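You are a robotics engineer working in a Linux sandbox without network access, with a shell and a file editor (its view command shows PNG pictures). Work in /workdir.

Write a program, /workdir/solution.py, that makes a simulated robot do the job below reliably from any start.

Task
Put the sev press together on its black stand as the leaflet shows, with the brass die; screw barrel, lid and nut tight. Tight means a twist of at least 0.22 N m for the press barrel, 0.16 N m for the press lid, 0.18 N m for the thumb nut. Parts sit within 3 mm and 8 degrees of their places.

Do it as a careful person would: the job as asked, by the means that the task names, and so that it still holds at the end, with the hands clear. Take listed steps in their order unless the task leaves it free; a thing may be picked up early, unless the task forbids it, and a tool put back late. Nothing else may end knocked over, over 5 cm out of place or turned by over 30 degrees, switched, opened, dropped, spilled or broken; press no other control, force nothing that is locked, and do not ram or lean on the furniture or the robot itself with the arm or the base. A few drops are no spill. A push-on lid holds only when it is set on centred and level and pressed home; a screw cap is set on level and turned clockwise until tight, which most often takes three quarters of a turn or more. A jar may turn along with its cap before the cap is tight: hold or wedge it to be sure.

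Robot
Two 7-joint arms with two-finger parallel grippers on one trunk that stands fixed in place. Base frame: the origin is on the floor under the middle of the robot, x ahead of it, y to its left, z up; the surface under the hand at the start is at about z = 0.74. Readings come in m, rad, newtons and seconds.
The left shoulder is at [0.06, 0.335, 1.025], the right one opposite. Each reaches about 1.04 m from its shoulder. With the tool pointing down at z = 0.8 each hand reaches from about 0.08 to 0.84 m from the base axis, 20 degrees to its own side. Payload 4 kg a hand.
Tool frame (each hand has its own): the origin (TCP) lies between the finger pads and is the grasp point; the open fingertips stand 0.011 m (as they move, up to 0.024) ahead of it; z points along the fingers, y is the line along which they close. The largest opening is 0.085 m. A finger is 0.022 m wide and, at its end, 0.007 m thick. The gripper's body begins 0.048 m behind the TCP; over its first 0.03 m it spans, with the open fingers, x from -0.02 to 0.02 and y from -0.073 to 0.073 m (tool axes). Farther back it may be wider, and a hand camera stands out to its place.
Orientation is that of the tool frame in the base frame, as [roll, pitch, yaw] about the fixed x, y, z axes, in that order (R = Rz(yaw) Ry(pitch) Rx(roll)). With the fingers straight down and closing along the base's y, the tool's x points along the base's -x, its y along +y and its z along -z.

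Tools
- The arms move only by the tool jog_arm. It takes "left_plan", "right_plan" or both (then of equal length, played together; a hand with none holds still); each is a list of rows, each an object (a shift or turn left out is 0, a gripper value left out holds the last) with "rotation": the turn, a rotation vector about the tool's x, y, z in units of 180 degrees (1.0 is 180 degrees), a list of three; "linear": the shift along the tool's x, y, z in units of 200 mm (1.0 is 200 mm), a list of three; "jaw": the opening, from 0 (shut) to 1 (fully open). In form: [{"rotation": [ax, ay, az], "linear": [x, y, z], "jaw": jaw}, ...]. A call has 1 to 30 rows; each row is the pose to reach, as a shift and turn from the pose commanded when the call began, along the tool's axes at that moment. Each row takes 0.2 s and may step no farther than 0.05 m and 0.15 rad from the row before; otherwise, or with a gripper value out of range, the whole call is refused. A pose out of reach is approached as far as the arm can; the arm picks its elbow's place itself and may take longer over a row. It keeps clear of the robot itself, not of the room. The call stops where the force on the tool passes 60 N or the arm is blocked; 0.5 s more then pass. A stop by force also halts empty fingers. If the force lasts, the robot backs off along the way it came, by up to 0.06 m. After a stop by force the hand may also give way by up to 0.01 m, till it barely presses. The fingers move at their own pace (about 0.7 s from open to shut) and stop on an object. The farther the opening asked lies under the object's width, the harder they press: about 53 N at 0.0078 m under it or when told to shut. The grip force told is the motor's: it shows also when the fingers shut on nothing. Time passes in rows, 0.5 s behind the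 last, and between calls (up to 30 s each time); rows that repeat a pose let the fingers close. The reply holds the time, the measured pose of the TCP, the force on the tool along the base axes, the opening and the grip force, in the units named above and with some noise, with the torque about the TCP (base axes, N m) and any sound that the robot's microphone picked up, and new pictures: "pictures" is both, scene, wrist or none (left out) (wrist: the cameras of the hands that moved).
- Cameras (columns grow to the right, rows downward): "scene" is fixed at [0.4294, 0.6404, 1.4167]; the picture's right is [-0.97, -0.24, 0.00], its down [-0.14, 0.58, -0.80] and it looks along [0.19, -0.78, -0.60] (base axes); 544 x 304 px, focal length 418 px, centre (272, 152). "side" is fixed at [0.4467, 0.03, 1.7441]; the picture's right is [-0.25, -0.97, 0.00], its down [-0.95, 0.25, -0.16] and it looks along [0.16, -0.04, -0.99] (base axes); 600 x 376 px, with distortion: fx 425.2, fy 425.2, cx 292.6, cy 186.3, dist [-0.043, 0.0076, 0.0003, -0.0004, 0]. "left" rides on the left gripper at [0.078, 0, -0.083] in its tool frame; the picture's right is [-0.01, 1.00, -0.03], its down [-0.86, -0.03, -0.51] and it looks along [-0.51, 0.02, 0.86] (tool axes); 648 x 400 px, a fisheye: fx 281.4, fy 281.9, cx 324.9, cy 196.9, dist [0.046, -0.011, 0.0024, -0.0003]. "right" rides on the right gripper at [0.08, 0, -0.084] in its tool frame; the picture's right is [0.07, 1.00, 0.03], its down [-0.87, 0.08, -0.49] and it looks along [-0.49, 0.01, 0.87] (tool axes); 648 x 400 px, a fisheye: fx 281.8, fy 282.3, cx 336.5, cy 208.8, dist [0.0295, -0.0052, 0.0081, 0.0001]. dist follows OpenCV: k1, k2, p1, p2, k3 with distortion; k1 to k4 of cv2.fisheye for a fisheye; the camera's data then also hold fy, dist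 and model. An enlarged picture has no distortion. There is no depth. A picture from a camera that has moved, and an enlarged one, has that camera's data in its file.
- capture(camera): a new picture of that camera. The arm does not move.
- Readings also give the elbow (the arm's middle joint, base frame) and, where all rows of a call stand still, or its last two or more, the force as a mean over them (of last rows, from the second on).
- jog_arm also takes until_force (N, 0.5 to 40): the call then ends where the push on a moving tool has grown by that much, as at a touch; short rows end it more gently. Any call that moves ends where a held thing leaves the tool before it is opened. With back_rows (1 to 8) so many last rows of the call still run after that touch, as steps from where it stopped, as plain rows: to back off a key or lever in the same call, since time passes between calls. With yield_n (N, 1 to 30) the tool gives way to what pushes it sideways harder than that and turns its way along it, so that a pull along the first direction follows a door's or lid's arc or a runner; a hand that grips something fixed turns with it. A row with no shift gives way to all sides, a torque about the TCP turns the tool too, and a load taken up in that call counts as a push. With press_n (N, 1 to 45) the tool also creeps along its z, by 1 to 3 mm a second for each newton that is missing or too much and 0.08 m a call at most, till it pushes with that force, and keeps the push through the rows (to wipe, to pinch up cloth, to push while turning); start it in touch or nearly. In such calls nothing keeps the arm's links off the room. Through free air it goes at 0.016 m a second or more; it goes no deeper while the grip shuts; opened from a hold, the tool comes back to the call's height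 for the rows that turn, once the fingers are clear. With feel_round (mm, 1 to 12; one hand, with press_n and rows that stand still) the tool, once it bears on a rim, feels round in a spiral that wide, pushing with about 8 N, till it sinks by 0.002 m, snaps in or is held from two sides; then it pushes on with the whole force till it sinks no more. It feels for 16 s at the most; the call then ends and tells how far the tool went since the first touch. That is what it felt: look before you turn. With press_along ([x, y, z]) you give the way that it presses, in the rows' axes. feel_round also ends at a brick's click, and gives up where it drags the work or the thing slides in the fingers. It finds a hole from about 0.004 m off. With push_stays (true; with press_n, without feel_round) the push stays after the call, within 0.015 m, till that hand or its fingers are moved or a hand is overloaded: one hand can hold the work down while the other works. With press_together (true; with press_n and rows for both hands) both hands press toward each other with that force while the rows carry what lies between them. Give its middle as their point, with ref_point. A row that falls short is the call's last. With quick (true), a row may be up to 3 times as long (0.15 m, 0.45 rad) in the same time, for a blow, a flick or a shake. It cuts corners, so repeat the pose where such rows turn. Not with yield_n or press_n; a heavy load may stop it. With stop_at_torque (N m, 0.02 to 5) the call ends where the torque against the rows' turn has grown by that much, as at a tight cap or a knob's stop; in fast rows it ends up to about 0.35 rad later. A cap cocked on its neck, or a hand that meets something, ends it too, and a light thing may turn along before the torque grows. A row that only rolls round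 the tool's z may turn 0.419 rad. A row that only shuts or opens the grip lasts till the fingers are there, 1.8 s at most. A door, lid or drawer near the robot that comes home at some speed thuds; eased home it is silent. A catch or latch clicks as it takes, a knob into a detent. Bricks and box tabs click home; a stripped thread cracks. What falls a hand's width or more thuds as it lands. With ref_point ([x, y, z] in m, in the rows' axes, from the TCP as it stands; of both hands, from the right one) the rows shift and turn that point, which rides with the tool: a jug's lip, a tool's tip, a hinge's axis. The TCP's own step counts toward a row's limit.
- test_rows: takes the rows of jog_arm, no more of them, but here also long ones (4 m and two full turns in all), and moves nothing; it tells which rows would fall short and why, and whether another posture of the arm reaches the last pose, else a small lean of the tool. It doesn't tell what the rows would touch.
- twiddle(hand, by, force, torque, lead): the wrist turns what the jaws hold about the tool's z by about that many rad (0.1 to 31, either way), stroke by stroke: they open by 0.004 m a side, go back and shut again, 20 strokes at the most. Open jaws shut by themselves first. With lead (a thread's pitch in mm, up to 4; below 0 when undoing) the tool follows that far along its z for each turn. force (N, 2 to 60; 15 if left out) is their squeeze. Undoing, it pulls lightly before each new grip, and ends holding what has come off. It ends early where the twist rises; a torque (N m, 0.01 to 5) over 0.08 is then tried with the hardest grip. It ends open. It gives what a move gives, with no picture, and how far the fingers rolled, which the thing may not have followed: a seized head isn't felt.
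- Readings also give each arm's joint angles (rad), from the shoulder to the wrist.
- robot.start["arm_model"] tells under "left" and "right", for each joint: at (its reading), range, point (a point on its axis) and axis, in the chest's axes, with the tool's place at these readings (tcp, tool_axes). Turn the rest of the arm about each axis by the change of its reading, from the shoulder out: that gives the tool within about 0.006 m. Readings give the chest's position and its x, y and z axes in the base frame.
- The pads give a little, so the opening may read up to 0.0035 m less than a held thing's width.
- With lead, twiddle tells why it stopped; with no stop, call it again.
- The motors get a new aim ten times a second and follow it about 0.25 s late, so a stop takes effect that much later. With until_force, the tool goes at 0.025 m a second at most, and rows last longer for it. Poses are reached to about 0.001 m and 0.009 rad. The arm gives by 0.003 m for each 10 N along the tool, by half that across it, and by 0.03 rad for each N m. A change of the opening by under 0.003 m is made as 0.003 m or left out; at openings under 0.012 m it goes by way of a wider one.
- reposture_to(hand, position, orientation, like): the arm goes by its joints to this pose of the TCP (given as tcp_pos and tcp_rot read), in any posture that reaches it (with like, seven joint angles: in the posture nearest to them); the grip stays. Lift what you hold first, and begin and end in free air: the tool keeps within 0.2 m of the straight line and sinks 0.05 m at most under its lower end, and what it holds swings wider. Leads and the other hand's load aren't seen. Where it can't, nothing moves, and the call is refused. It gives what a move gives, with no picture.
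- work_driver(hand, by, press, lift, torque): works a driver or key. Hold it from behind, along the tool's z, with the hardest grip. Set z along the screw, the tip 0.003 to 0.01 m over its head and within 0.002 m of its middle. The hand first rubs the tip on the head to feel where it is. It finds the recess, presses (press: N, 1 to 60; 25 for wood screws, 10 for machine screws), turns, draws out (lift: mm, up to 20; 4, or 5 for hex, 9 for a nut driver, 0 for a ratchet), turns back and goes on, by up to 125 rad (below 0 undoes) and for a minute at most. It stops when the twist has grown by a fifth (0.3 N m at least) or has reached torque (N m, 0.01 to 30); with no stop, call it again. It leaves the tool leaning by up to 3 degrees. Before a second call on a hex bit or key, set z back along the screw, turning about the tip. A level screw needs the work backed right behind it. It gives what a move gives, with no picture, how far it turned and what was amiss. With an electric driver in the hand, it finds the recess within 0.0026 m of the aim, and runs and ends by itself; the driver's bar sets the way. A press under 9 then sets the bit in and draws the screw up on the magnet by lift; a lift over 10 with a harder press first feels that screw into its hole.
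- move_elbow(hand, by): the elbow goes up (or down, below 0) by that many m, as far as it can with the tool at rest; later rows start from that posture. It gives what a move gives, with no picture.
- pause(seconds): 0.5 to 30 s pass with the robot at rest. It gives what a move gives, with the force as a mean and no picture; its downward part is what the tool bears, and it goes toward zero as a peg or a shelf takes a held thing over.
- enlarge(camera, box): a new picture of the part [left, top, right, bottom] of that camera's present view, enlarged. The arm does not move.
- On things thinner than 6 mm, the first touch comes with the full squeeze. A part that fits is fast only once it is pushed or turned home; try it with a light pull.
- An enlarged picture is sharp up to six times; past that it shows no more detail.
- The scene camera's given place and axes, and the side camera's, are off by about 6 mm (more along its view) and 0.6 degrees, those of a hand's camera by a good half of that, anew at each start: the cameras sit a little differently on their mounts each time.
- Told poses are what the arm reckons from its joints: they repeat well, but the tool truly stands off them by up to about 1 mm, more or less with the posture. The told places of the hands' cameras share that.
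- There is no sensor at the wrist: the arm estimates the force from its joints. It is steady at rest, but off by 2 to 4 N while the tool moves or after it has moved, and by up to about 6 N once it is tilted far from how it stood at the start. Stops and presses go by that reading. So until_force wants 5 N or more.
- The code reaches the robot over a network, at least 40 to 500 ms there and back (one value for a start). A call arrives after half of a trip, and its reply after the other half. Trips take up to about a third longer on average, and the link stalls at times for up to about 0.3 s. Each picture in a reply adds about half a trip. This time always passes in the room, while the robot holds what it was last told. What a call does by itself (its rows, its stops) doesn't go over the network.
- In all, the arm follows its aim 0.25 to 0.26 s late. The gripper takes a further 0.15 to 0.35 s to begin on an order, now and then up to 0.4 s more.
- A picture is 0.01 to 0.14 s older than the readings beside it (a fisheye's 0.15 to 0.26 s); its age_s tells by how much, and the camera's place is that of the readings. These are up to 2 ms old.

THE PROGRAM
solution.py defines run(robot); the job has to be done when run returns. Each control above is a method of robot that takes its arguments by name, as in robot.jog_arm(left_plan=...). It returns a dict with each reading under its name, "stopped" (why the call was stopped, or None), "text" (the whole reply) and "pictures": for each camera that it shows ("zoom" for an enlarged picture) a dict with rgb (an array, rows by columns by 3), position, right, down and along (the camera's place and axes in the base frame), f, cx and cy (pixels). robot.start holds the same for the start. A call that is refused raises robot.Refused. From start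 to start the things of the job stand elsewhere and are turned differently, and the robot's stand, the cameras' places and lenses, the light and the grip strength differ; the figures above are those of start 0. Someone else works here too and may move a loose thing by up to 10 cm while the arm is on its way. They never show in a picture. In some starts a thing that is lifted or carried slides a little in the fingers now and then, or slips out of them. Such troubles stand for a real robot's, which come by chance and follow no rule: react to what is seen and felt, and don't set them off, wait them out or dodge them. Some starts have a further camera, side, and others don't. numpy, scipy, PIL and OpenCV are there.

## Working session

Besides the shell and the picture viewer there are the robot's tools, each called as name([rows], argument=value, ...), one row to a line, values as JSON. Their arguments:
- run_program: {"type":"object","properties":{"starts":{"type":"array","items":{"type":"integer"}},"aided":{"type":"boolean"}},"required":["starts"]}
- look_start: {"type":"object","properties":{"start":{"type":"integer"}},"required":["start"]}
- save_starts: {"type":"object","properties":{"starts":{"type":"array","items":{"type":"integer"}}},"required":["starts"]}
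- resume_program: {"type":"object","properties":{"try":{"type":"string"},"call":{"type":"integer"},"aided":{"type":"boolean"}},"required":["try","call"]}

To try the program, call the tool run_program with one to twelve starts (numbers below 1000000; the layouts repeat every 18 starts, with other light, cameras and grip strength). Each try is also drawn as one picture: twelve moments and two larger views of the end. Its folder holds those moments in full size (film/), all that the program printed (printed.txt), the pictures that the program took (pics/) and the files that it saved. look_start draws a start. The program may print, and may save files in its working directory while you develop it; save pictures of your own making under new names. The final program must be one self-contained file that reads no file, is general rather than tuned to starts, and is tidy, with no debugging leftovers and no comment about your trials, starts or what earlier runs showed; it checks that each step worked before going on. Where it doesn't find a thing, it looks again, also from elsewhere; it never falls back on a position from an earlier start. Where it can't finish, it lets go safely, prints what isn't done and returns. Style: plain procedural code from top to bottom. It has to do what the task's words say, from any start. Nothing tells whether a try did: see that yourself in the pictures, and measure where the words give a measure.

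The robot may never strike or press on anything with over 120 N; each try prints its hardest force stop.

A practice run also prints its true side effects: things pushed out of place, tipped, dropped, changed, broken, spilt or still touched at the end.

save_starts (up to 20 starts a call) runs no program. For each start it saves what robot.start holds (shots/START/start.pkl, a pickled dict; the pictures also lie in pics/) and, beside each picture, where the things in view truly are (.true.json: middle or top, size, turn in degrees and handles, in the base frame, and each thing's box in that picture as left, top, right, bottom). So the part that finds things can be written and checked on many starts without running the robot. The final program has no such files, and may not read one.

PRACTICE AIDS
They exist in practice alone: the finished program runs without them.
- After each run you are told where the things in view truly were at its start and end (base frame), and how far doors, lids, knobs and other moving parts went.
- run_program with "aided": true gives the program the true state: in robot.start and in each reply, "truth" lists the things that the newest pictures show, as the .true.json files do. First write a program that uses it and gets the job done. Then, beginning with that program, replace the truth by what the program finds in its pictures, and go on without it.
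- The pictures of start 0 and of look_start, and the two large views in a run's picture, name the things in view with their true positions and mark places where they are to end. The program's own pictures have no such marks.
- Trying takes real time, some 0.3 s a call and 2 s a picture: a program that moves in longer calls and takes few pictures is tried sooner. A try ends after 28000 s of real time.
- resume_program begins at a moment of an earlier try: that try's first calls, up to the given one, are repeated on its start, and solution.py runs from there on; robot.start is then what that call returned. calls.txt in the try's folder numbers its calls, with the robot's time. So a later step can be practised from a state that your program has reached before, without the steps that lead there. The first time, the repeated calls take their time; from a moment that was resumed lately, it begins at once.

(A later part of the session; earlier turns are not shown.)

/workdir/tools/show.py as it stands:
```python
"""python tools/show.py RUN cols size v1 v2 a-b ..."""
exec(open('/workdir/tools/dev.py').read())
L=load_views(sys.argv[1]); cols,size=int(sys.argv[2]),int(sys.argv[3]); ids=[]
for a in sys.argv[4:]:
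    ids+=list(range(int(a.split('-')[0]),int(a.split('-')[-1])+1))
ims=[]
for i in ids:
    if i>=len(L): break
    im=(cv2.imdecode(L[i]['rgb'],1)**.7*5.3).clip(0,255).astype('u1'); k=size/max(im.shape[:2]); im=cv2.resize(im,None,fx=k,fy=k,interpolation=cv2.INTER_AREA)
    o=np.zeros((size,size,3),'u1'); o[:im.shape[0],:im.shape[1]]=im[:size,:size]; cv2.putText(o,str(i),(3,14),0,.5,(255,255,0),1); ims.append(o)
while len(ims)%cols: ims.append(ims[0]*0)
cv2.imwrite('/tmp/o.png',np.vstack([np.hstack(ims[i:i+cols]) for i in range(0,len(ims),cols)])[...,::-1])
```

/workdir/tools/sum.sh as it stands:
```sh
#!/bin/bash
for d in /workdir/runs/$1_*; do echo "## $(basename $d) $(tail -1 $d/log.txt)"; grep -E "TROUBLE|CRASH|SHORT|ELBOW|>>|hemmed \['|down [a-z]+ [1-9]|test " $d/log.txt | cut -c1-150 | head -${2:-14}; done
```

run_program(starts=[120,121,122,123,124,125,126,127,128,129,130,131], aided=true)

```text
start 120: the program ran to its end; ended at 1788 s after 703 calls; force stops 0; side effects: none; picture: runs/039_start120/film.png
truly, at the start (base frame, m): fine sev die middle [0.717, 0.271, 0.744], turned 98.0 degrees; sealing ring middle [0.631, 0.378, 0.742], turned 163.0 degrees; press plunger middle [0.615, -0.028, 0.816], turned 165.0 degrees; rubber buffer middle [0.524, 0.189, 0.745], turned 99.0 degrees; press handle middle [0.471, 0.028, 0.747], turned 171.0 degrees; steel washer middle [0.39, 0.174, 0.753], turned -83.0 degrees; press barrel middle [0.74, 0.091, 0.767], turned 83.0 degrees; press lid middle [0.442, -0.031, 0.747], turned -105.0 degrees; thumb nut middle [0.769, -0.052, 0.744], turned 45.0 degrees; star die middle [0.487, 0.296, 0.744], turned -103.0 degrees; washer rest middle [0.39, 0.174, 0.745], turned -83.0 degrees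; ribbon die middle [0.569, 0.443, 0.744], turned -107.0 degrees; narrow spacer middle [0.615, 0.513, 0.744], turned -59.0 degrees; wide spacer middle [0.52, 0.554, 0.75], turned -146.0 degrees
truly, at the end (base frame, m): fine sev die middle [0.647, 0.111, 0.823], turned 83.0 degrees; sealing ring middle [0.647, 0.111, 0.824], turned 147.0 degrees; press plunger middle [0.646, 0.112, 0.906], turned 79.0 degrees; rubber buffer middle [0.646, 0.112, 0.941], turned 100.0 degrees; press handle middle [0.646, 0.112, 0.962], turned 87.0 degrees; steel washer middle [0.646, 0.112, 0.972], turned -58.0 degrees; press barrel middle [0.646, 0.111, 0.868], turned -104.0 degrees; press lid middle [0.646, 0.111, 0.925], turned 15.0 degrees; thumb nut middle [0.646, 0.112, 0.979], turned -78.0 degrees; star die middle [0.487, 0.296, 0.744], turned -103.0 degrees; ribbon die middle [0.569, 0.443, 0.744], turned -107.0 degrees; wide spacer middle [0.52, 0.554, 0.75], turned -146.0 degrees; narrow spacer middle [0.615, 0.513, 0.744], turned -59.0 degrees; end collar middle [0.512, 0.612, 0.742], turned -122.0 degrees; washer rest middle [0.39, 0.174, 0.745], turned -83.0 degrees; narrow spacer middle [0.621, 0.579, 0.744], turned -87.0 degrees
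The press is together, with barrel, lid and nut tight.

start 121: the program ran to its end; ended at 2270 s after 967 calls; force stops 0; side effects: none; picture: runs/039_start121/film.png
truly, at the start (base frame, m): fine sev die middle [0.639, 0.427, 0.741], turned 179.0 degrees; sealing ring middle [0.771, 0.222, 0.739], turned -163.0 degrees; press plunger middle [0.671, -0.201, 0.813], turned 112.0 degrees; rubber buffer middle [0.456, 0.081, 0.742], turned -95.0 degrees; press handle middle [0.76, -0.058, 0.744], turned -69.0 degrees; steel washer middle [0.479, -0.059, 0.75], turned -125.0 degrees; press barrel middle [0.628, 0.199, 0.764], turned 9.0 degrees; press lid middle [0.639, -0.023, 0.744], turned 29.0 degrees; thumb nut middle [0.646, -0.146, 0.741], turned 57.0 degrees; star die middle [0.523, 0.281, 0.741], turned -72.0 degrees; ribbon die middle [0.584, 0.342, 0.741], turned -102.0 degrees; wide spacer middle [0.508, 0.459, 0.747], turned -38.0 degrees; narrow spacer middle [0.569, 0.494, 0.741], turned -53.0 degrees; washer rest middle [0.481, -0.06, 0.742], turned -136.0 degrees; end collar middle [0.516, 0.554, 0.739], turned -104.0 degrees; narrow spacer middle [0.586, 0.549, 0.741], turned -39.0 degrees
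truly, at the end (base frame, m): fine sev die middle [0.673, 0.082, 0.82], turned 161.0 degrees; sealing ring middle [0.673, 0.083, 0.821], turned 126.0 degrees; press plunger middle [0.671, 0.083, 0.903], turned 173.0 degrees; rubber buffer middle [0.672, 0.083, 0.938], turned -62.0 degrees; press handle middle [0.672, 0.083, 0.959], turned -87.0 degrees; steel washer middle [0.672, 0.084, 0.969], turned -53.0 degrees; press barrel middle [0.672, 0.083, 0.865], turned -82.0 degrees; press lid middle [0.672, 0.083, 0.922], turned -174.0 degrees; thumb nut middle [0.672, 0.083, 0.976], turned -104.0 degrees; wide spacer middle [0.508, 0.459, 0.747], turned -38.0 degrees; star die middle [0.523, 0.281, 0.741], turned -72.0 degrees; ribbon die middle [0.584, 0.342, 0.741], turned -102.0 degrees; washer rest middle [0.481, -0.06, 0.742], turned -136.0 degrees; narrow spacer middle [0.569, 0.494, 0.741], turned -53.0 degrees; end collar middle [0.516, 0.554, 0.739], turned -104.0 degrees; narrow spacer middle [0.586, 0.549, 0.741], turned -39.0 degrees
the plunger is no longer where it was; trying again
a part has slipped out of the fingers; trying again
the lid is no longer where it was; trying again
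The press is together, with barrel, lid and nut tight.

start 122: the program ran to its end; ended at 2133 s after 887 calls; force stops 0; side effects: none; picture: runs/039_start122/film.png
truly, at the start (base frame, m): fine sev die middle [0.662, 0.099, 0.74], turned -148.0 degrees; sealing ring middle [0.741, -0.191, 0.738], turned -67.0 degrees; press plunger middle [0.564, -0.359, 0.812], turned 56.0 degrees; rubber buffer middle [0.62, -0.164, 0.741], turned 56.0 degrees; press handle middle [0.524, -0.152, 0.743], turned 127.0 degrees; steel washer middle [0.464, 0.068, 0.749], turned -117.0 degrees; press barrel middle [0.894, 0.168, 0.763], turned 90.0 degrees; press lid middle [0.64, -0.272, 0.743], turned -9.0 degrees; thumb nut middle [0.739, -0.082, 0.74], turned -10.0 degrees; washer rest middle [0.464, 0.068, 0.741], turned -118.0 degrees; star die middle [0.55, 0.145, 0.74], turned -78.0 degrees; ribbon die middle [0.563, 0.276, 0.74], turned -109.0 degrees; wide spacer middle [0.605, 0.336, 0.746], turned -81.0 degrees
truly, at the end (base frame, m): fine sev die middle [0.665, -0.048, 0.819], turned -160.0 degrees; sealing ring middle [0.664, -0.048, 0.82], turned -76.0 degrees; press plunger middle [0.665, -0.047, 0.902], turned 168.0 degrees; rubber buffer middle [0.665, -0.047, 0.937], turned 66.0 degrees; press handle middle [0.665, -0.047, 0.958], turned -92.0 degrees; steel washer middle [0.664, -0.047, 0.968], turned -75.0 degrees; press barrel middle [0.664, -0.047, 0.864], turned -132.0 degrees; press lid middle [0.664, -0.047, 0.921], turned -175.0 degrees; thumb nut middle [0.665, -0.047, 0.975], turned 162.0 degrees; ribbon die middle [0.563, 0.276, 0.74], turned -109.0 degrees; star die middle [0.55, 0.145, 0.74], turned -78.0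 degrees; wide spacer middle [0.605, 0.336, 0.746], turned -81.0 degrees; washer rest middle [0.464, 0.068, 0.741], turned -118.0 degrees; narrow spacer middle [0.638, 0.387, 0.74], turned -95.0 degrees; end collar middle [0.593, 0.426, 0.738], turned -71.0 degrees; end collar middle [0.547, 0.496, 0.738], turned -143.0 degrees
the barrel would not go on; trying again
a part has slipped out of the fingers; trying again
The press is together, with barrel, lid and nut tight.

start 123: the program ran to its end; ended at 2199 s after 1092 calls; force stops 1, the hardest at 91 N; side effects: none; picture: runs/039_start123/film.png
truly, at the start (base frame, m): fine sev die middle [0.687, -0.19, 0.744], turned 6.0 degrees; sealing ring middle [0.786, 0.074, 0.743], turned -44.0 degrees; press plunger middle [0.598, -0.113, 0.817], turned 1.0 degrees; rubber buffer middle [0.513, -0.158, 0.746], turned -76.0 degrees; press handle middle [0.474, 0.05, 0.748], turned 123.0 degrees; steel washer middle [0.786, -0.185, 0.754], turned -73.0 degrees; press barrel middle [0.753, 0.207, 0.768], turned -133.0 degrees; press lid middle [0.656, 0.238, 0.748], turned -112.0 degrees; thumb nut middle [0.675, 0.096, 0.745], turned -37.0 degrees; ribbon die middle [0.536, 0.297, 0.744], turned -113.0 degrees; star die middle [0.583, 0.202, 0.744], turned -92.0 degrees; wide spacer middle [0.565, 0.427, 0.751], turned -45.0 degrees; narrow spacer middle [0.633, 0.356, 0.745], turned -43.0 degrees; end collar middle [0.533, 0.487, 0.743], turned -144.0 degrees; knurled nut middle [0.729, 0.362, 0.744], turned -96.0 degrees; narrow spacer middle [0.621, 0.504, 0.745], turned -48.0 degrees
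truly, at the end (base frame, m): fine sev die middle [0.674, -0.015, 0.823], turned 128.0 degrees; sealing ring middle [0.674, -0.016, 0.825], turned 6.0 degrees; press plunger middle [0.674, -0.015, 0.907], turned 81.0 degrees; rubber buffer middle [0.673, -0.016, 0.942], turned -113.0 degrees; press handle middle [0.674, -0.015, 0.963], turned 92.0 degrees; steel washer middle [0.674, -0.015, 0.973], turned -60.0 degrees; press barrel middle [0.673, -0.016, 0.869], turned 14.0 degrees; press lid middle [0.673, -0.016, 0.926], turned 40.0 degrees; thumb nut middle [0.674, -0.015, 0.98], turned -164.0 degrees; ribbon die middle [0.536, 0.297, 0.744], turned -113.0 degrees; star die middle [0.583, 0.202, 0.744], turned -92.0 degrees; wide spacer middle [0.565, 0.427, 0.751], turned -45.0 degrees; narrow spacer middle [0.633, 0.356, 0.745], turned -43.0 degrees; end collar middle [0.533, 0.487, 0.743], turned -144.0 degrees; narrow spacer middle [0.621, 0.504, 0.745], turned -48.0 degrees; knurled nut middle [0.729, 0.362, 0.744], turned -96.0 degrees
the ring did not stay on the press; trying again
the left arm was stopped on its way: stopped in row 5 (left hand): the arm was blocked (hand on something outside); the commanded pose is now the measured one; trying again
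the die has been knocked out of its place; trying again
a part has slipped out of the fingers; trying again
the lid is no longer where it was; trying again
The press is together, with barrel, lid and nut tight.

start 124: the program ran to its end; ended at 1399 s after 700 calls; force stops 0; side effects: none; picture: runs/039_start124/film.png
truly, at the start (base frame, m): fine sev die middle [0.46, 0.019, 0.754], turned 162.0 degrees; sealing ring middle [0.457, 0.099, 0.752], turned 48.0 degrees; press plunger middle [0.754, 0.007, 0.826], turned -151.0 degrees; rubber buffer middle [0.778, -0.29, 0.755], turned -43.0 degrees; press handle middle [0.577, -0.168, 0.757], turned 69.0 degrees; steel washer middle [0.528, 0.077, 0.763], turned -64.0 degrees; press barrel middle [0.678, 0.235, 0.777], turned 129.0 degrees; press lid middle [0.522, -0.152, 0.757], turned 160.0 degrees; thumb nut middle [0.692, -0.071, 0.754], turned 158.0 degrees; star die middle [0.481, 0.276, 0.754], turned -98.0 degrees; ribbon die middle [0.586, 0.371, 0.754], turned -61.0 degrees; wide spacer middle [0.543, 0.441, 0.76], turned -87.0 degrees; washer rest middle [0.524, 0.075, 0.755], turned -77.0 degrees; narrow spacer middle [0.616, 0.473, 0.754], turned -91.0 degrees; end collar middle [0.543, 0.513, 0.752], turned -139.0 degrees; knurled nut middle [0.667, 0.488, 0.754], turned -64.0 degrees
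truly, at the end (base frame, m): fine sev die middle [0.635, 0.057, 0.833], turned 132.0 degrees; sealing ring middle [0.635, 0.057, 0.834], turned 49.0 degrees; press plunger middle [0.634, 0.057, 0.916], turned -101.0 degrees; rubber buffer middle [0.634, 0.058, 0.951], turned -12.0 degrees; press handle middle [0.634, 0.057, 0.972], turned 89.0 degrees; steel washer middle [0.634, 0.057, 0.982], turned -55.0 degrees; press barrel middle [0.634, 0.058, 0.878], turned 2.0 degrees; press lid middle [0.634, 0.058, 0.935], turned 25.0 degrees; thumb nut middle [0.634, 0.057, 0.989], turned 0.0 degrees; star die middle [0.481, 0.276, 0.754], turned -98.0 degrees; wide spacer middle [0.543, 0.441, 0.76], turned -87.0 degrees; ribbon die middle [0.586, 0.371, 0.754], turned -61.0 degrees; end collar middle [0.543, 0.513, 0.752], turned -139.0 degrees; narrow spacer middle [0.616, 0.473, 0.754], turned -91.0 degrees; narrow spacer middle [0.626, 0.526, 0.754], turned -93.0 degrees; knurled nut middle [0.667, 0.488, 0.754], turned -64.0 degrees
The press is together, with barrel, lid and nut tight.

start 125: the program ran to its end; ended at 1784 s after 817 calls; force stops 0; side effects: none; picture: runs/039_start125/film.png
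truly, at the start (base frame, m): fine sev die middle [0.538, -0.244, 0.741], turned 110.0 degrees; sealing ring middle [0.493, 0.21, 0.74], turned 108.0 degrees; press plunger middle [0.496, -0.079, 0.814], turned -138.0 degrees; rubber buffer middle [0.382, 0.261, 0.743], turned -154.0 degrees; press handle middle [0.407, 0.11, 0.745], turned 172.0 degrees; steel washer middle [0.613, 0.007, 0.751], turned -50.0 degrees; press barrel middle [0.798, 0.375, 0.764], turned 118.0 degrees; press lid middle [0.656, 0.305, 0.745], turned -143.0 degrees; thumb nut middle [0.545, 0.03, 0.742], turned -145.0 degrees; star die middle [0.596, 0.355, 0.741], turned -101.0 degrees; ribbon die middle [0.479, 0.426, 0.741], turned -97.0 degrees; washer rest middle [0.613, 0.007, 0.743], turned -46.0 degrees
truly, at the end (base frame, m): sealing ring middle [0.661, 0.132, 0.822], turned 104.0 degrees; press plunger middle [0.66, 0.133, 0.904], turned -98.0 degrees; rubber buffer middle [0.661, 0.133, 0.938], turned 161.0 degrees; press handle middle [0.66, 0.133, 0.96], turned -87.0 degrees; steel washer middle [0.66, 0.133, 0.969], turned -71.0 degrees; press barrel middle [0.661, 0.133, 0.866], turned -112.0 degrees; press lid middle [0.661, 0.133, 0.922], turned 45.0 degrees; thumb nut middle [0.66, 0.133, 0.976], turned -146.0 degrees; ribbon die middle [0.479, 0.426, 0.741], turned -97.0 degrees; wide spacer middle [0.513, 0.553, 0.748], turned -92.0 degrees; star die middle [0.596, 0.355, 0.741], turned -101.0 degrees; narrow spacer middle [0.597, 0.551, 0.742], turned -100.0 degrees; end collar middle [0.545, 0.624, 0.74], turned -55.0 degrees; washer rest middle [0.613, 0.007, 0.743], turned -46.0 degrees; knurled nut middle [0.693, 0.502, 0.741], turned -82.0 degrees;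 narrow spacer middle [0.671, 0.577, 0.742], turned -79.0 degrees
a part has slipped out of the fingers; trying again
The press is together, with barrel, lid and nut tight.

start 126: the program did not end by itself; ended at 56 s after 29 calls; force stops 0; side effects: none; picture: runs/039_start126/film.png
truly, at the start (base frame, m): fine sev die middle [0.563, 0.061, 0.745], turned -4.0 degrees; sealing ring middle [0.779, -0.19, 0.744], turned 43.0 degrees; press plunger middle [0.579, -0.04, 0.818], turned 28.0 degrees; rubber buffer middle [0.504, -0.128, 0.747], turned -121.0 degrees; press handle middle [0.676, -0.208, 0.749], turned 25.0 degrees; steel washer middle [0.813, 0.058, 0.755], turned -103.0 degrees; press barrel middle [0.745, 0.163, 0.769], turned 156.0 degrees; press lid middle [0.581, -0.195, 0.749], turned -12.0 degrees; thumb nut middle [0.64, 0.054, 0.746], turned -4.0 degrees; star die middle [0.581, 0.133, 0.745], turned -91.0 degrees; ribbon die middle [0.591, 0.273, 0.745], turned -54.0 degrees
truly, at the end (base frame, m): fine sev die middle [0.563, 0.061, 0.745], turned -4.0 degrees; sealing ring middle [0.779, -0.19, 0.744], turned 43.0 degrees; press plunger middle [0.579, -0.04, 0.818], turned 28.0 degrees; rubber buffer middle [0.504, -0.128, 0.747], turned -121.0 degrees; press handle middle [0.676, -0.208, 0.749], turned 25.0 degrees; steel washer middle [0.813, 0.058, 0.755], turned -103.0 degrees; press barrel middle [0.745, 0.163, 0.769], turned 156.0 degrees; press lid middle [0.581, -0.195, 0.749], turned -12.0 degrees; thumb nut middle [0.64, 0.054, 0.746], turned -4.0 degrees; star die middle [0.581, 0.133, 0.745], turned -91.0 degrees; washer rest middle [0.81, 0.062, 0.747], turned -116.0 degrees;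 sev press leaflet middle [0.952, -0.073, 0.873], turned -97.0 degrees; ribbon die middle [0.591, 0.273, 0.745], turned -54.0 degrees

start 127: the program did not end by itself; ended at 77 s after 30 calls; force stops 0; side effects: none; picture: runs/039_start127/film.png
truly, at the start (base frame, m): fine sev die middle [0.758, -0.184, 0.745], turned 122.0 degrees; sealing ring middle [0.497, 0.084, 0.744], turned 13.0 degrees; press plunger middle [0.673, -0.12, 0.818], turned 163.0 degrees; rubber buffer middle [0.569, 0.005, 0.747], turned 135.0 degrees; press handle middle [0.505, -0.278, 0.749], turned 168.0 degrees; steel washer middle [0.463, -0.015, 0.755], turned 128.0 degrees; press barrel middle [0.713, 0.239, 0.768], turned -176.0 degrees; press lid middle [0.57, 0.147, 0.749], turned -175.0 degrees; thumb nut middle [0.789, 0.003, 0.746], turned -177.0 degrees; washer rest middle [0.468, -0.012, 0.747], turned -49.0 degrees; star die middle [0.543, 0.256, 0.745], turned -106.0 degrees; ribbon die middle [0.568, 0.324, 0.745], turned -49.0 degrees
truly, at the end (base frame, m): fine sev die middle [0.758, -0.184, 0.745], turned 122.0 degrees; sealing ring middle [0.497, 0.084, 0.744], turned 13.0 degrees; press plunger middle [0.673, -0.12, 0.818], turned 163.0 degrees; rubber buffer middle [0.569, 0.005, 0.747], turned 135.0 degrees; press handle middle [0.505, -0.278, 0.749], turned 168.0 degrees; steel washer middle [0.463, -0.015, 0.755], turned 128.0 degrees; press barrel middle [0.713, 0.239, 0.768], turned -176.0 degrees; press lid middle [0.57, 0.147, 0.749], turned -175.0 degrees; thumb nut middle [0.789, 0.003, 0.746], turned -177.0 degrees; wide spacer middle [0.535, 0.418, 0.752], turned -95.0 degrees; ribbon die middle [0.568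, 0.324, 0.745], turned -49.0 degrees; star die middle [0.543, 0.256, 0.745], turned -106.0 degrees; narrow spacer middle [0.619, 0.447, 0.746], turned -45.0 degrees; washer rest middle [0.468, -0.012, 0.747], turned -49.0 degrees; end collar middle [0.576, 0.567, 0.744], turned -50.0 degrees; narrow spacer middle [0.634, 0.537, 0.746], turned -76.0 degrees

start 128: the program ran to its end; ended at 1694 s after 738 calls; force stops 0; side effects: none; picture: runs/039_start128/film.png
truly, at the start (base frame, m): fine sev die middle [0.74, -0.181, 0.737], turned 146.0 degrees; sealing ring middle [0.698, 0.182, 0.736], turned -151.0 degrees; press plunger middle [0.551, -0.311, 0.81], turned 2.0 degrees; rubber buffer middle [0.434, -0.136, 0.739], turned 80.0 degrees; press handle middle [0.665, -0.124, 0.741], turned 107.0 degrees; steel washer middle [0.735, -0.295, 0.747], turned -39.0 degrees; press barrel middle [0.804, 0.268, 0.76], turned -5.0 degrees; press lid middle [0.591, -0.117, 0.741], turned -108.0 degrees; thumb nut middle [0.517, -0.001, 0.738], turned 20.0 degrees; star die middle [0.59, 0.172, 0.737], turned -111.0 degrees; ribbon die middle [0.582, 0.311, 0.737], turned -53.0 degrees; wide spacer middle [0.588, 0.388, 0.744], turned -94.0 degrees; narrow spacer middle [0.649, 0.441, 0.738], turned -117.0 degrees; narrow spacer middle [0.601, 0.49, 0.738], turned -92.0 degrees; washer rest middle [0.735, -0.295, 0.739], turned -39.0 degrees; end collar middle [0.549, 0.525, 0.736], turned -115.0 degrees
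truly, at the end (base frame, m): fine sev die middle [0.678, 0.03, 0.816], turned 164.0 degrees; sealing ring middle [0.678, 0.031, 0.818], turned -129.0 degrees; press plunger middle [0.679, 0.03, 0.9], turned 84.0 degrees; rubber buffer middle [0.678, 0.03, 0.934], turned 3.0 degrees; press handle middle [0.679, 0.03, 0.956], turned 95.0 degrees; steel washer middle [0.678, 0.03, 0.965], turned -58.0 degrees; press barrel middle [0.678, 0.031, 0.862], turned -118.0 degrees; press lid middle [0.678, 0.031, 0.918], turned 55.0 degrees; thumb nut middle [0.679, 0.03, 0.972], turned -100.0 degrees; ribbon die middle [0.582, 0.311, 0.737], turned -53.0 degrees; wide spacer middle [0.588, 0.388, 0.744], turned -94.0 degrees; star die middle [0.59, 0.172, 0.737], turned -111.0 degrees; narrow spacer middle [0.601, 0.49, 0.738], turned -92.0 degrees; narrow spacer middle [0.649, 0.441, 0.738], turned -117.0 degrees; end collar middle [0.549, 0.525, 0.736], turned -115.0 degrees; end collar middle [0.513, 0.583, 0.736], turned -131.0 degrees
The press is together, with barrel, lid and nut tight.

start 129: the program ran to its end; ended at 1585 s after 712 calls; force stops 0; side effects: none; picture: runs/039_start129/film.png
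truly, at the start (base frame, m): fine sev die middle [0.457, -0.198, 0.744], turned -30.0 degrees; sealing ring middle [0.482, 0.077, 0.743], turned -146.0 degrees; press plunger middle [0.522, -0.288, 0.817], turned 155.0 degrees; rubber buffer middle [0.656, -0.326, 0.746], turned -65.0 degrees; press handle middle [0.656, -0.168, 0.748], turned -90.0 degrees; steel washer middle [0.662, 0.323, 0.754], turned -56.0 degrees; press barrel middle [0.693, 0.17, 0.768], turned 129.0 degrees; press lid middle [0.497, -0.095, 0.748], turned -123.0 degrees; thumb nut middle [0.468, 0.153, 0.745], turned 156.0 degrees; star die middle [0.525, 0.206, 0.744], turned -148.0 degrees; ribbon die middle [0.511, 0.288, 0.744], turned -77.0 degrees; wide spacer middle [0.537, 0.4, 0.751], turned -151.0 degrees; washer rest middle [0.662, 0.323, 0.746], turned -56.0 degrees; narrow spacer middle [0.634, 0.417, 0.745], turned -81.0 degrees; end collar middle [0.552, 0.489, 0.743], turned -82.0 degrees; narrow spacer middle [0.641, 0.47, 0.745], turned -97.0 degrees
truly, at the end (base frame, m): fine sev die middle [0.667, 0.004, 0.823], turned 61.0 degrees; sealing ring middle [0.667, 0.004, 0.825], turned -87.0 degrees; press plunger middle [0.668, 0.005, 0.907], turned 168.0 degrees; rubber buffer middle [0.667, 0.005, 0.942], turned -56.0 degrees; press handle middle [0.668, 0.005, 0.963], turned -92.0 degrees; steel washer middle [0.668, 0.006, 0.973], turned -116.0 degrees; press barrel middle [0.667, 0.005, 0.869], turned 26.0 degrees; press lid middle [0.667, 0.005, 0.926], turned 95.0 degrees; thumb nut middle [0.668, 0.005, 0.98], turned -13.0 degrees; ribbon die middle [0.511, 0.288, 0.744], turned -77.0 degrees; wide spacer middle [0.537, 0.4, 0.751], turned -151.0 degrees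; star die middle [0.525, 0.206, 0.744], turned -148.0 degrees; washer rest middle [0.662, 0.323, 0.746], turned -56.0 degrees; narrow spacer middle [0.634, 0.417, 0.745], turned -81.0 degrees; end collar middle [0.552, 0.489, 0.743], turned -82.0 degrees; narrow spacer middle [0.641, 0.47, 0.745], turned -97.0 degrees
The press is together, with barrel, lid and nut tight.

start 130: the program ran to its end; ended at 1769 s after 847 calls; force stops 0; side effects: none; picture: runs/039_start130/film.png
truly, at the start (base frame, m): fine sev die middle [0.36, 0.159, 0.739], turned 157.0 degrees; sealing ring middle [0.5, 0.04, 0.738], turned 4.0 degrees; press plunger middle [0.428, -0.09, 0.812], turned 168.0 degrees; rubber buffer middle [0.593, -0.166, 0.741], turned 14.0 degrees; press handle middle [0.76, -0.185, 0.743], turned -43.0 degrees; steel washer middle [0.609, -0.035, 0.749], turned 91.0 degrees; press barrel middle [0.529, 0.197, 0.762], turned -138.0 degrees; press lid middle [0.438, 0.088, 0.743], turned 165.0 degrees; thumb nut middle [0.712, 0.222, 0.74], turned 59.0 degrees; star die middle [0.57, 0.312, 0.739], turned -104.0 degrees; ribbon die middle [0.515, 0.425, 0.739], turned -139.0 degrees; washer rest middle [0.606, -0.031, 0.741], turned -102.0 degrees; narrow spacer middle [0.639, 0.453, 0.74], turned -134.0 degrees; wide spacer middle [0.557, 0.528, 0.746], turned -104.0 degrees
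truly, at the end (base frame, m): fine sev die middle [0.628, 0.096, 0.818], turned 135.0 degrees; sealing ring middle [0.627, 0.096, 0.82], turned 12.0 degrees; press plunger middle [0.629, 0.096, 0.902], turned 168.0 degrees; rubber buffer middle [0.628, 0.097, 0.936], turned 71.0 degrees; press handle middle [0.629, 0.096, 0.958], turned 89.0 degrees; steel washer middle [0.629, 0.097, 0.967], turned 113.0 degrees; press barrel middle [0.628, 0.097, 0.864], turned -8.0 degrees; press lid middle [0.628, 0.097, 0.92], turned -25.0 degrees; thumb nut middle [0.629, 0.096, 0.974], turned -55.0 degrees; ribbon die middle [0.515, 0.425, 0.739], turned -139.0 degrees; star die middle [0.57, 0.312, 0.739], turned -104.0 degrees; wide spacer middle [0.557, 0.528, 0.746], turned -104.0 degrees; narrow spacer middle [0.639, 0.453, 0.74], turned -134.0 degrees; end collar middle [0.513, 0.573, 0.738], turned -81.0 degrees; washer rest middle [0.606, -0.031, 0.741], turned -102.0 degrees; narrow spacer middle [0.621, 0.562, 0.74], turned -47.0 degrees
a part has slipped out of the fingers; trying again
the nut did not come tight; trying again
The press is together, with barrel, lid and nut tight.

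start 131: the program ran to its end; ended at 2128 s after 955 calls; force stops 0; side effects: none; picture: runs/039_start131/film.png
truly, at the start (base frame, m): fine sev die middle [0.535, -0.074, 0.74], turned -6.0 degrees; sealing ring middle [0.588, -0.157, 0.739], turned -49.0 degrees; press plunger middle [0.622, -0.305, 0.813], turned -59.0 degrees; rubber buffer middle [0.738, 0.12, 0.742], turned -45.0 degrees; press handle middle [0.707, -0.269, 0.744], turned -58.0 degrees; steel washer middle [0.728, 0.197, 0.75], turned -68.0 degrees; press barrel middle [0.636, 0.11, 0.767], turned 116.0 degrees; press lid middle [0.55, -0.256, 0.744], turned -163.0 degrees; thumb nut middle [0.551, 0.077, 0.741], turned 59.0 degrees; star die middle [0.566, 0.193, 0.74], turned -38.0 degrees; ribbon die middle [0.55, 0.293, 0.74], turned -112.0 degrees; washer rest middle [0.731, 0.197, 0.742], turned -67.0 degrees; wide spacer middle [0.535, 0.406, 0.747], turned -102.0 degrees; narrow spacer middle [0.679, 0.381, 0.741], turned -32.0 degrees; end collar middle [0.634, 0.419, 0.739], turned -88.0 degrees; knurled nut middle [0.746, 0.381, 0.74], turned -116.0 degrees
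truly, at the end (base frame, m): fine sev die middle [0.693, -0.009, 0.819], turned 28.0 degrees; sealing ring middle [0.694, -0.009, 0.821], turned 5.0 degrees; press plunger middle [0.693, -0.009, 0.903], turned 172.0 degrees; rubber buffer middle [0.694, -0.009, 0.937], turned -21.0 degrees; press handle middle [0.693, -0.009, 0.959], turned -89.0 degrees; steel washer middle [0.693, -0.009, 0.969], turned -120.0 degrees; press barrel middle [0.694, -0.008, 0.865], turned 36.0 degrees; press lid middle [0.694, -0.008, 0.921], turned 0.0 degrees; thumb nut middle [0.693, -0.009, 0.976], turned 31.0 degrees; ribbon die middle [0.55, 0.293, 0.74], turned -112.0 degrees; wide spacer middle [0.535, 0.406, 0.747], turned -102.0 degrees; star die middle [0.566, 0.193, 0.74], turned -38.0 degrees; end collar middle [0.634, 0.419, 0.739], turned -88.0 degrees; narrow spacer middle [0.679, 0.381, 0.741], turned -32.0 degrees; narrow spacer middle [0.679, 0.463, 0.741], turned -102.0 degrees; washer rest middle [0.731, 0.197, 0.742], turned -67.0 degrees
a part has slipped out of the fingers; trying again
a part has slipped out of the fingers; trying again
a part has slipped out of the fingers; trying again
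The press is together, with barrel, lid and nut tight.
```

```bash
cd /workdir; for s in 126 127; do ls -la runs/039_start$s; cat runs/039_start$s/printed.txt; tail -5 runs/039_start$s/log.txt | cut -c1-200; tail -3 runs/039_start$s/calls.txt | cut -c1-200; done; free -m; dmesg 2>/dev/null | tail -8
```

```text
total 8332
drwxr-xr-x   4 agent agent    4096 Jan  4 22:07 .
drwxr-xr-x 119 agent agent    4096 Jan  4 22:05 ..
-rw-r--r--   1 agent agent     533 Jan  1  1970 calls.txt
drwxr-xr-x   2 agent agent    4096 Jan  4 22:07 film
-rw-r--r--   1 agent agent 1171123 Jan  1  1970 film.png
-rw-r--r--   1 agent agent     225 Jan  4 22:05 log.txt
-rw-r--r--   1 agent agent   54521 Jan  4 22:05 moves.pkl
drwxr-xr-x   2 agent agent    4096 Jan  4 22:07 pics
-rw-r--r--   1 agent agent       0 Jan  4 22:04 printed.txt
-rw-r--r--   1 agent agent   98908 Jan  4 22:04 solution.py
-rw-r--r--   1 agent agent 7164659 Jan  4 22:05 views.pkl
c1 v-1 t8 straighten left 1.2 [0.0658, 0.3811, 1.4429]
c2 v-1 t16 straighten right 1.2 [0.0781, -0.2741, 1.4419]
c6 v7 t25 stand [0.6887 -0.0615 0.8163] 0.9454 0.7863
c10 v9 t32 straighten right 1.2 [0.0662, -0.3389, 1.4459]
27 54.4 s jog_arm
28 56.0 s jog_arm
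29 56.0 s enlarge
total 8204
drwxr-xr-x   4 agent agent    4096 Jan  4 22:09 .
drwxr-xr-x 119 agent agent    4096 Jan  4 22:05 ..
-rw-r--r--   1 agent agent     549 Jan  1  1970 calls.txt
drwxr-xr-x   2 agent agent    4096 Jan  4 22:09 film
-rw-r--r--   1 agent agent 1386923 Jan  1  1970 film.png
-rw-r--r--   1 agent agent     394 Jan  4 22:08 log.txt
-rw-r--r--   1 agent agent   56644 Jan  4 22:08 moves.pkl
drwxr-xr-x   2 agent agent    4096 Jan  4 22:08 pics
-rw-r--r--   1 agent agent       0 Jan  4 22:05 printed.txt
-rw-r--r--   1 agent agent   98908 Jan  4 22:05 solution.py
-rw-r--r--   1 agent agent 6816733 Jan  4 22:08 views.pkl
c2 v-1 t16 straighten right 1.2 [0.0771, -0.2709, 1.441]
c6 v7 t26 stand [0.6678 0.0602 0.8147] 0.8492 0.8198
c29 v15 t62 mount scores [0.9399 0.9901 0.9781 0.9138 0.9369 0.985 0.9923]
c29 v15 t62 mount scores [0.9399 0.9903 0.9781 0.9136 0.9362 0.9851 0.9924]
c29 v15 t62 mount left [-3.38 -3.08 -2.4 1.73 -1.32 2.19] [0.6665 0.0618 0.8181]
28 62.8 s jog_arm
29 63.2 s enlarge
30 77.2 s jog_arm
               total        used        free      shared  buff/cache   available
Mem:            3984         377        3537          13         318        3607
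Swap:              0           0           0
```

```bash
cd /workdir && tools/sum.sh 039 12 | cut -c1-140
```

```text
## 039_start120 c703 v190 t1788 end real 3866 cpu 213
c125 v61 t406 down ring 1 0.0903 False [-3.5, 3.2, 3.2]
c128 v61 t410 down ring 2 0.0877 False [-0.4, 1.3, 2.7]
c158 v75 t499 test left hand would fall short: row 29, 30 (row 29: joint 7 at its end (1 is at the shoulder); short by 0.001 m and 1.1 rad; 
## 039_start121 c967 v272 t2270 end real 4518 cpu 332
c151 v73 t406 test left hand would fall short: row 28, 29, 30 (row 28: the arm would meet the other arm; short by 0.007 m and 0.105 rad; no 
c155 v73 t416 test left hand would fall short: row 27, 28, 29, 30 (row 27: the arm would meet the other arm; short by 0.004 m and 0.052 rad;
c178 v77 t459 down barrel 1 0.0869 True [1.5, -0.7, -2.4]
c181 v77 t463 down barrel 2 0.0831 True [1.7, 1.2, 0.0]
c263 v92 t677 SHORT [5.86 -0.99 15.85] 0.0255
c265 v93 t678 TROUBLE the plunger is no longer where it was
c326 v109 t801    >> ['stopped in row 4 (right hand): the held thing left the tool; the commanded pose is now the measured one']
c326 v109 t801 TROUBLE a part has slipped out of the fingers
c443 v147 t1098 SHORT [1.96 -1.4 0.52] 0.0066
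c453 v149 t1114 SHORT [0.33 0.33 1.99] 0.0089
c519 v177 t1255 TROUBLE the lid is no longer where it was
c686 v227 t1620 SHORT [-1.43 1.07 -0.95] 0.0036
## 039_start122 c887 v238 t2132 end real 4305 cpu 285
c51 v29 t140 hemmed ['nut']
c195 v89 t534 down barrel 1 0.096 True [3.0, 5.1, -1.2]
c198 v89 t539 down barrel 2 0.0962 True [2.8, 5.3, -1.5]
c201 v89 t544 down barrel 3 0.0962 True [1.4, 6.3, -0.9]
c204 v89 t548 down barrel 4 0.0961 True [2.4, 6.1, -1.3]
c207 v89 t553 down barrel 5 0.0962 True [2.4, 5.4, -2.8]
c210 v89 t558 down barrel 6 0.0962 True [4.5, 6.0, -3.2]
c213 v89 t562 down barrel 7 0.0961 True [2.6, 5.4, -2.0]
c216 v89 t567 down barrel 8 0.096 True [2.2, 6.4, -1.9]
c232 v91 t591 down barrel 1 0.094 True [3.0, 6.0, -2.3]
c235 v91 t595 down barrel 2 0.0939 True [3.0, 4.8, -0.9]
c238 v91 t600 down barrel 3 0.0941 True [3.5, 3.9, -0.3]
## 039_start123 c1092 v288 t2199 end real 4319 cpu 324
c167 v65 t356 TROUBLE the ring did not stay on the press
c263 v89 t537    >> ['stopped in row 5 (left hand): the arm was blocked (hand on something outside); the commanded pose is now the m']
c263 v89 t537 TROUBLE the left arm was stopped on its way: stopped in row 5 (left hand): the arm was blocked (hand on something outside); th
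c266 v89 t539    >> ['heard: thud', 'stopped in row 4 (left hand): the force on the tool passed its limit at 91 N (the readings are from aft
c329 v107 t661 TROUBLE the die has been knocked out of its place
c437 v140 t870 test left hand would fall short: row 27, 28, 29, 30 (row 27: joint 4 at its end (1 is at the shoulder); short by 0.016 m and 
c451 v142 t897 SHORT [0.96 0.96 1.92] 0.0137
c538 v159 t1087    >> ['stopped in row 4 (right hand): the held thing left the tool; the commanded pose is now the measured one']
c538 v159 t1087 TROUBLE a part has slipped out of the fingers
c632 v191 t1264 TROUBLE the lid is no longer where it was
c846 v257 t1667 SHORT [0.83 -0.45 2.73] 0.0101
c894 v276 t1742 SHORT [0.24 1.33 1.56] 0.0033
## 039_start124 c700 v190 t1398 end real 3440 cpu 216
c251 v92 t556 SHORT [-2.02 1.61 -0.29] 0.0048
c479 v161 t957 SHORT [-2.08 0.01 2.33] 0.0119
## 039_start125 c817 v218 t1784 end real 4102 cpu 224
c173 v77 t439 test left hand would fall short: row 6, 7, 8 (row 6: joint 1 at its end (1 is at the shoulder); short by 0.002 m and 0.105 rad
c174 v77 t439 test left hand would fall short: row 7, 8, 9 (row 7: joint 1 at its end (1 is at the shoulder); short by 0.001 m and 0.07 rad;
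c175 v77 t439 test left hand would fall short: row 8, 9, 10 (row 8: joint 1 at its end (1 is at the shoulder); short by 0.003 m and 0.14 rad
c194 v80 t470    >> ['left hand out of reach, approached as far as the arm can: row 8 (row 8: joint 1 at its end (1 is at the should']
c198 v80 t481    >> ['left hand out of reach, approached as far as the arm can: row 15 (row 15: joint 1 at its end (1 is at the shou']
c202 v80 t492    >> ['left hand out of reach, approached as far as the arm can: row 15 (row 15: joint 1 at its end (1 is at the shou']
c206 v80 t503    >> ['left hand out of reach, approached as far as the arm can: row 15 (row 15: joint 1 at its end (1 is at the shou']
c210 v80 t515    >> ['left hand out of reach, approached as far as the arm can: row 15 (row 15: joint 1 at its end (1 is at the shou']
c214 v80 t525    >> ['left hand out of reach, approached as far as the arm can: row 15 (row 15: joint 1 at its end (1 is at the shou']
c218 v80 t537    >> ['left hand out of reach, approached as far as the arm can: row 15 (row 15: joint 1 at its end (1 is at the shou']
c222 v80 t547    >> ['left hand out of reach, approached as far as the arm can: row 15 (row 15: joint 1 at its end (1 is at the shou']
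c226 v80 t559    >> ['left hand out of reach, approached as far as the arm can: row 15 (row 15: joint 1 at its end (1 is at the shou']
## 039_start126 c10 v9 t32 straighten right 1.2 [0.0662, -0.3389, 1.4459]
## 039_start127 c29 v15 t62 mount left [-3.38 -3.08 -2.4 1.73 -1.32 2.19] [0.6665 0.0618 0.8181]
## 039_start128 c738 v206 t1693 end real 3848 cpu 257
c294 v106 t727 SHORT [-1.9 1.96 -0.37] 0.007
c502 v173 t1158 SHORT [-1.37 -0.22 1.44] 0.0035
## 039_start129 c712 v190 t1585 end real 3716 cpu 214
c449 v148 t1013 SHORT [-1.25 1.57 -0.73] 0.0041
## 039_start130 c847 v207 t1768 end real 4582 cpu 224
c237 v80 t534 SHORT [-1.49 -1.43 0.49] 0.0042
c403 v129 t854 SHORT [0.54 -1.7 1.4] 0.0053
c411 v130 t864    >> ['stopped in row 1 (right hand): the held thing left the tool; the commanded pose is now the measured one']
c414 v131 t865    >> ['stopped in row 3 (right hand): the held thing left the tool; the commanded pose is now the measured one']
c414 v131 t865 TROUBLE a part has slipped out of the fingers
c732 v202 t1503 TROUBLE the nut did not come tight
## 039_start131 c955 v260 t2127 end real 4498 cpu 299
c78 v41 t220    >> ['stopped in row 5 (right hand): the held thing left the tool; the commanded pose is now the measured one']
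c78 v41 t220 TROUBLE a part has slipped out of the fingers
c161 v67 t423 SHORT [-1.51 0.53 1.4] 0.0038
c236 v99 t592 SHORT [2.08 -1.29 -1.89] 0.0039
c540 v176 t1228    >> ['heard: thud', 'stopped in row 13 (right hand): the held thing left the tool; the commanded pose is now the measured 
c540 v176 t1228 TROUBLE a part has slipped out of the fingers
c584 v192 t1311    >> ['stopped in row 6 (right hand): the held thing left the tool; the commanded pose is now the measured one']
c584 v192 t1311 TROUBLE a part has slipped out of the fingers
c679 v221 t1510 down handle 1 0.2307 True [-2.8, -0.5, -0.2]
c692 v222 t1532 SHORT [0.7 -1.46 -2.27] 0.0036
```

```bash
cd /workdir && cat tools/lg.sh; awk '{c=substr($1,2)+0} c>=100 && c<=330' runs/039_start123/log.txt | grep -vE "settle|straighten|raw change|  mid|guess" | cut -c1-190; cat tools/mv.py
```

```text
#!/bin/bash
# lg.sh RUN [from [to]]
f=/workdir/runs/$1/log.txt
if [ -n "$2" ]; then sed -n "/===== $2/,/===== ${3:-xxx}/p" $f; else cat $f; fi | grep -Ev "guess|settle|stroke .* False|mount scores|  mid |  first |straighten" | cut -c1-${W:-170}
c106 v55 t276    true ring [0.786, 0.074, 0.743] 0 -44
c109 v56 t279 inspect ring [0.9669] 0 [0.7855 0.0745 0.742] 0.0388 1
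c109 v56 t279 plan ring True left 2.659 [0.7729 0.0947 0.7665 0.4571 0.2 0] [0.683 0.0063 0.8866 -0.5167 0.2002 0] 0.0279
c114 v57 t286 last look ring 0.8354 [0.4757 0.1044 -0.1328]
c119 v58 t292    true ring [0.786, 0.072, 0.744] 2 -48
c119 v58 t292   first 0.683 [0.08 0.12 -3.89] 0.0071 0.0039 44.9
c122 v59 t295    true ring [0.651, 0.027, 0.863] 5 -105
c122 v59 t295 aim die 0.7759 [-0.263 -0.6136 0.0213]
c125 v61 t298    true ring [0.674, -0.017, 0.863] 6 -105
c125 v61 t298 load ring 0.7261 0.774 0.0036 44.7
c125 v61 t298   change [-0.52 0.46 3.2] 0.0001
c130 v61 t305 down ring 0 0.0871 False [-0.1, -1.6, -0.8]
c135 v62 t310    true ring [0.678, -0.025, 0.828] 29 -85
c138 v63 t313 on press ring 0.5334 [0.4 -2.33 85.8] 0.0265 0.0001
c164 v64 t353    true ring [0.679, -0.026, 0.827] 38 -91
c167 v65 t356 on press ring 0.518 [-0.69 -2.42 87.47] 0.0256 0.0003
c167 v65 t356 TROUBLE the ring did not stay on the press
c171 v65 t370 ===== ring real 945 cpu 118
c177 v67 t376 on press ring 0.4581 [0.51 -1.5 81.84] 0.0174 0.0001
c201 v68 t414    true ring [0.68, -0.024, 0.827] 39 -90
c204 v69 t416 on press ring 0.4913 [1.09 -1.21 83.68] 0.0168 -0
c224 v81 t477 inspect ring [0.2592] 0 [0.6399 0.0284 0.7522] 0.0002 0.0036
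c224 v81 t477 leaning 0.2646 0.85 0.1216 [0.6398 0.0283 0.7562]
c240 v85 t502 inspect ring [0.177] 0 [0.6727 -0.0629 0.7489] -0 0.6448
c240 v85 t502 leaning 0.2852 0.0896 1.411 [0.6824 -0.0745 0.7742]
c252 v89 t517 inspect ring [0.2256] 0 [0.6765 -0.0193 0.8129] 0 0.9909
c252 v89 t517 leaning 0.6586 -10.66 0.6277 [0.6798 -0.0238 0.8269]
c252 v89 t517 snatch ring left 3.088 [0.6788 -0.0226 0.8346 -0.8766 0.2 0] 0.0524 0.0741
c258 v89 t532   at [-0.1632 0.0984 -0.4374] False
c259 v89 t533   gap 0.0532 48.2
c261 v89 t535 set down ring [0.41 0.23 0.79 -2.31 0.6 0]
c263 v89 t537    >> ['stopped in row 5 (left hand): the arm was blocked (hand on something outside); the commanded pose is now the m']
c263 v89 t537 TROUBLE the left arm was stopped on its way: stopped in row 5 (left hand): the arm was blocked (hand on something outside); the commanded pose is now the measured one
c264 v89 t537 set down ring [0.41 0.23 0.79 -2.31 0.6 0]
c266 v89 t539    >> ['heard: thud', 'stopped in row 4 (left hand): the force on the tool passed its limit at 91 N (the readings are from after the ']
c271 v89 t552 ===== ring real 1191 cpu 154
c275 v90 t559    true ring [0.6, 0.094, 0.743] 180 -28
c278 v91 t561 on press ring 0.4679 [-2.54 0.13 82.39] 0.0093 0
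c301 v93 t597 on press ring 0.4617 [2.32 -3.71 81.93] 0.0482 0.0003
c313 v103 t638 inspect ring [0.9622] 0 [0.6001 0.0939 0.7426] -0.0357 1
c313 v103 t638 plan ring True right 0.6228 [0.582 0.1091 0.7654 0.8716 -0 0] [0.65 -0.01 0.89 1.48 0 0] 0.0328
c322 v105 t649 on press die 0.8137 [2.61 -4.71 80.59] 0.1509 -0.0055
c329 v107 t661 on press die 0.8699 [2.12 -4.42 80.1] 0.1331 -0.0034
c329 v107 t661 TROUBLE the die has been knocked out of its place
import pickle,sys,numpy as np
from scipy.spatial.transform import Rotation as Ro
np.set_printoptions(precision=3,suppress=True,linewidth=200)
run,h=sys.argv[1:3]; want=set()
for a in sys.argv[3:]: want|=set(range(*map(int,a.split(':')))) if ':' in a else {int(a)}
with open(f'/workdir/runs/{run}/moves.pkl','rb') as f:
    while True:
        try: n,name,k,b,aim,r=pickle.load(f)
        except EOFError: break
        if n in want and name!='test_rows':
            e=Ro.from_matrix(Ro.from_euler('xyz',r[h+'_tcp_rot']).as_matrix()*[1,-1,-1]).as_euler('ZXY')
            print(n,name[:3],''.join(x[0]+str(len(k[x])) for x in k if x.endswith('plan')),r[h+'_tcp_pos'],np.array([e[0],-e[2],e[1]]),r[h+'_finger_gap'],r[h+'_grip_force'],r[h+'_ft_force'])
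```

```bash
cd /workdir && python tools/mv.py 039_start123 left 114:135 255:270; python tools/show.py 039_start123 4 330 57 58 60 61 62 63 64 65 68 69 88 89
```

```text
115 jog l2 [0.7734, 0.0947, 0.7868] [ 0.455  0.199 -0.001] 0.0244 0.0 [-0.5, 2.0, -0.4]
116 jog l2 [0.7733, 0.0947, 0.7866] [ 0.455  0.199 -0.001] 0.0244 0.0 [-0.5, 1.8, -0.4]
117 jog l5 [0.7735, 0.0944, 0.766] [ 0.455  0.199 -0.001] 0.0244 0.0 [-1.3, 0.6, -0.3]
118 jog l1 [0.7747, 0.0948, 0.7677] [ 0.456  0.204 -0.004] 0.0039 44.9 [-0.1, 1.2, 2.9]
121 jog l11 [0.663, 0.0488, 0.8879] [-0.519  0.208 -0.004] 0.0036 44.2 [-0.2, -0.3, -1.2]
124 jog l3 [0.6869, 0.0041, 0.8884] [-0.517  0.206 -0.002] 0.0036 44.7 [0.4, 0.5, 0.0]
126 jog l3 [0.687, 0.0049, 0.8659] [-0.518  0.206 -0.002] 0.0036 44.2 [-1.3, 1.2, 0.3]
127 jog l2 [0.6869, 0.0048, 0.8659] [-0.518  0.206 -0.002] 0.0036 44.3 [-1.4, 1.1, 0.1]
128 jog l2 [0.6867, 0.006, 0.867] [-0.518  0.206 -0.002] 0.0036 44.0 [-0.6, 0.0, -0.6]
129 jog l2 [0.6861, 0.0047, 0.8655] [-0.518  0.206 -0.002] 0.0036 43.7 [0.4, 0.2, -0.6]
130 jog l4 [0.6859, 0.0045, 0.8582] [-0.518  0.206 -0.002] 0.0036 44.2 [-0.1, -1.6, -0.8]
131 jog l1 [0.6858, 0.0045, 0.8581] [-0.518  0.206 -0.002] 0.0241 0.1 [-0.2, -1.8, -0.9]
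132 jog l2 [0.6859, 0.005, 0.8883] [-0.518  0.206 -0.002] 0.0241 0.0 [-0.4, -0.1, 0.6]
134 jog l6 [0.6432, -0.0021, 0.8893] [-0.518  0.499 -0.001] 0.0851 0.1 [-0.1, 0.0, 1.2]
256 jog l8 [0.5714, 0.1236, 0.9967] [-0.477  0.248  0.002] 0.0644 0.1 [-1.0, 0.8, 1.1]
257 jog l8 [0.6676, -0.0087, 0.9227] [-0.874  0.201  0.   ] 0.0644 0.0 [-0.2, 1.6, -0.2]
258 jog l18 [0.6786, -0.0225, 0.8342] [-0.874  0.201  0.   ] 0.0644 0.2 [0.4, -0.3, -0.6]
259 jog l1 [0.6787, -0.0229, 0.8347] [-0.876  0.201  0.002] 0.0532 48.2 [6.2, 2.0, 0.5]
260 jog l19 [0.6786, -0.0226, 0.8348] [-0.888  0.203 -0.005] 0.0532 48.7 [5.0, 3.5, -0.2]
263 jog l17 [0.6728, -0.0157, 0.8358] [-1.047  0.443  0.011] 0.0535 48.6 [3.8, -2.2, 2.9]
266 jog l17 [0.6735, -0.0054, 0.8466] [-1.116  0.53   0.029] 0.0367 2.9 [-0.1, 5.8, 9.3]
267 jog r4 [0.6731, -0.0066, 0.8472] [-1.119  0.532  0.027] 0.0367 2.5 [2.2, 3.5, 5.3]
269 jog l1 [0.6728, -0.0071, 0.8476] [-1.117  0.532  0.027] 0.0591 0.0 [-0.7, 0.2, -0.7]
```

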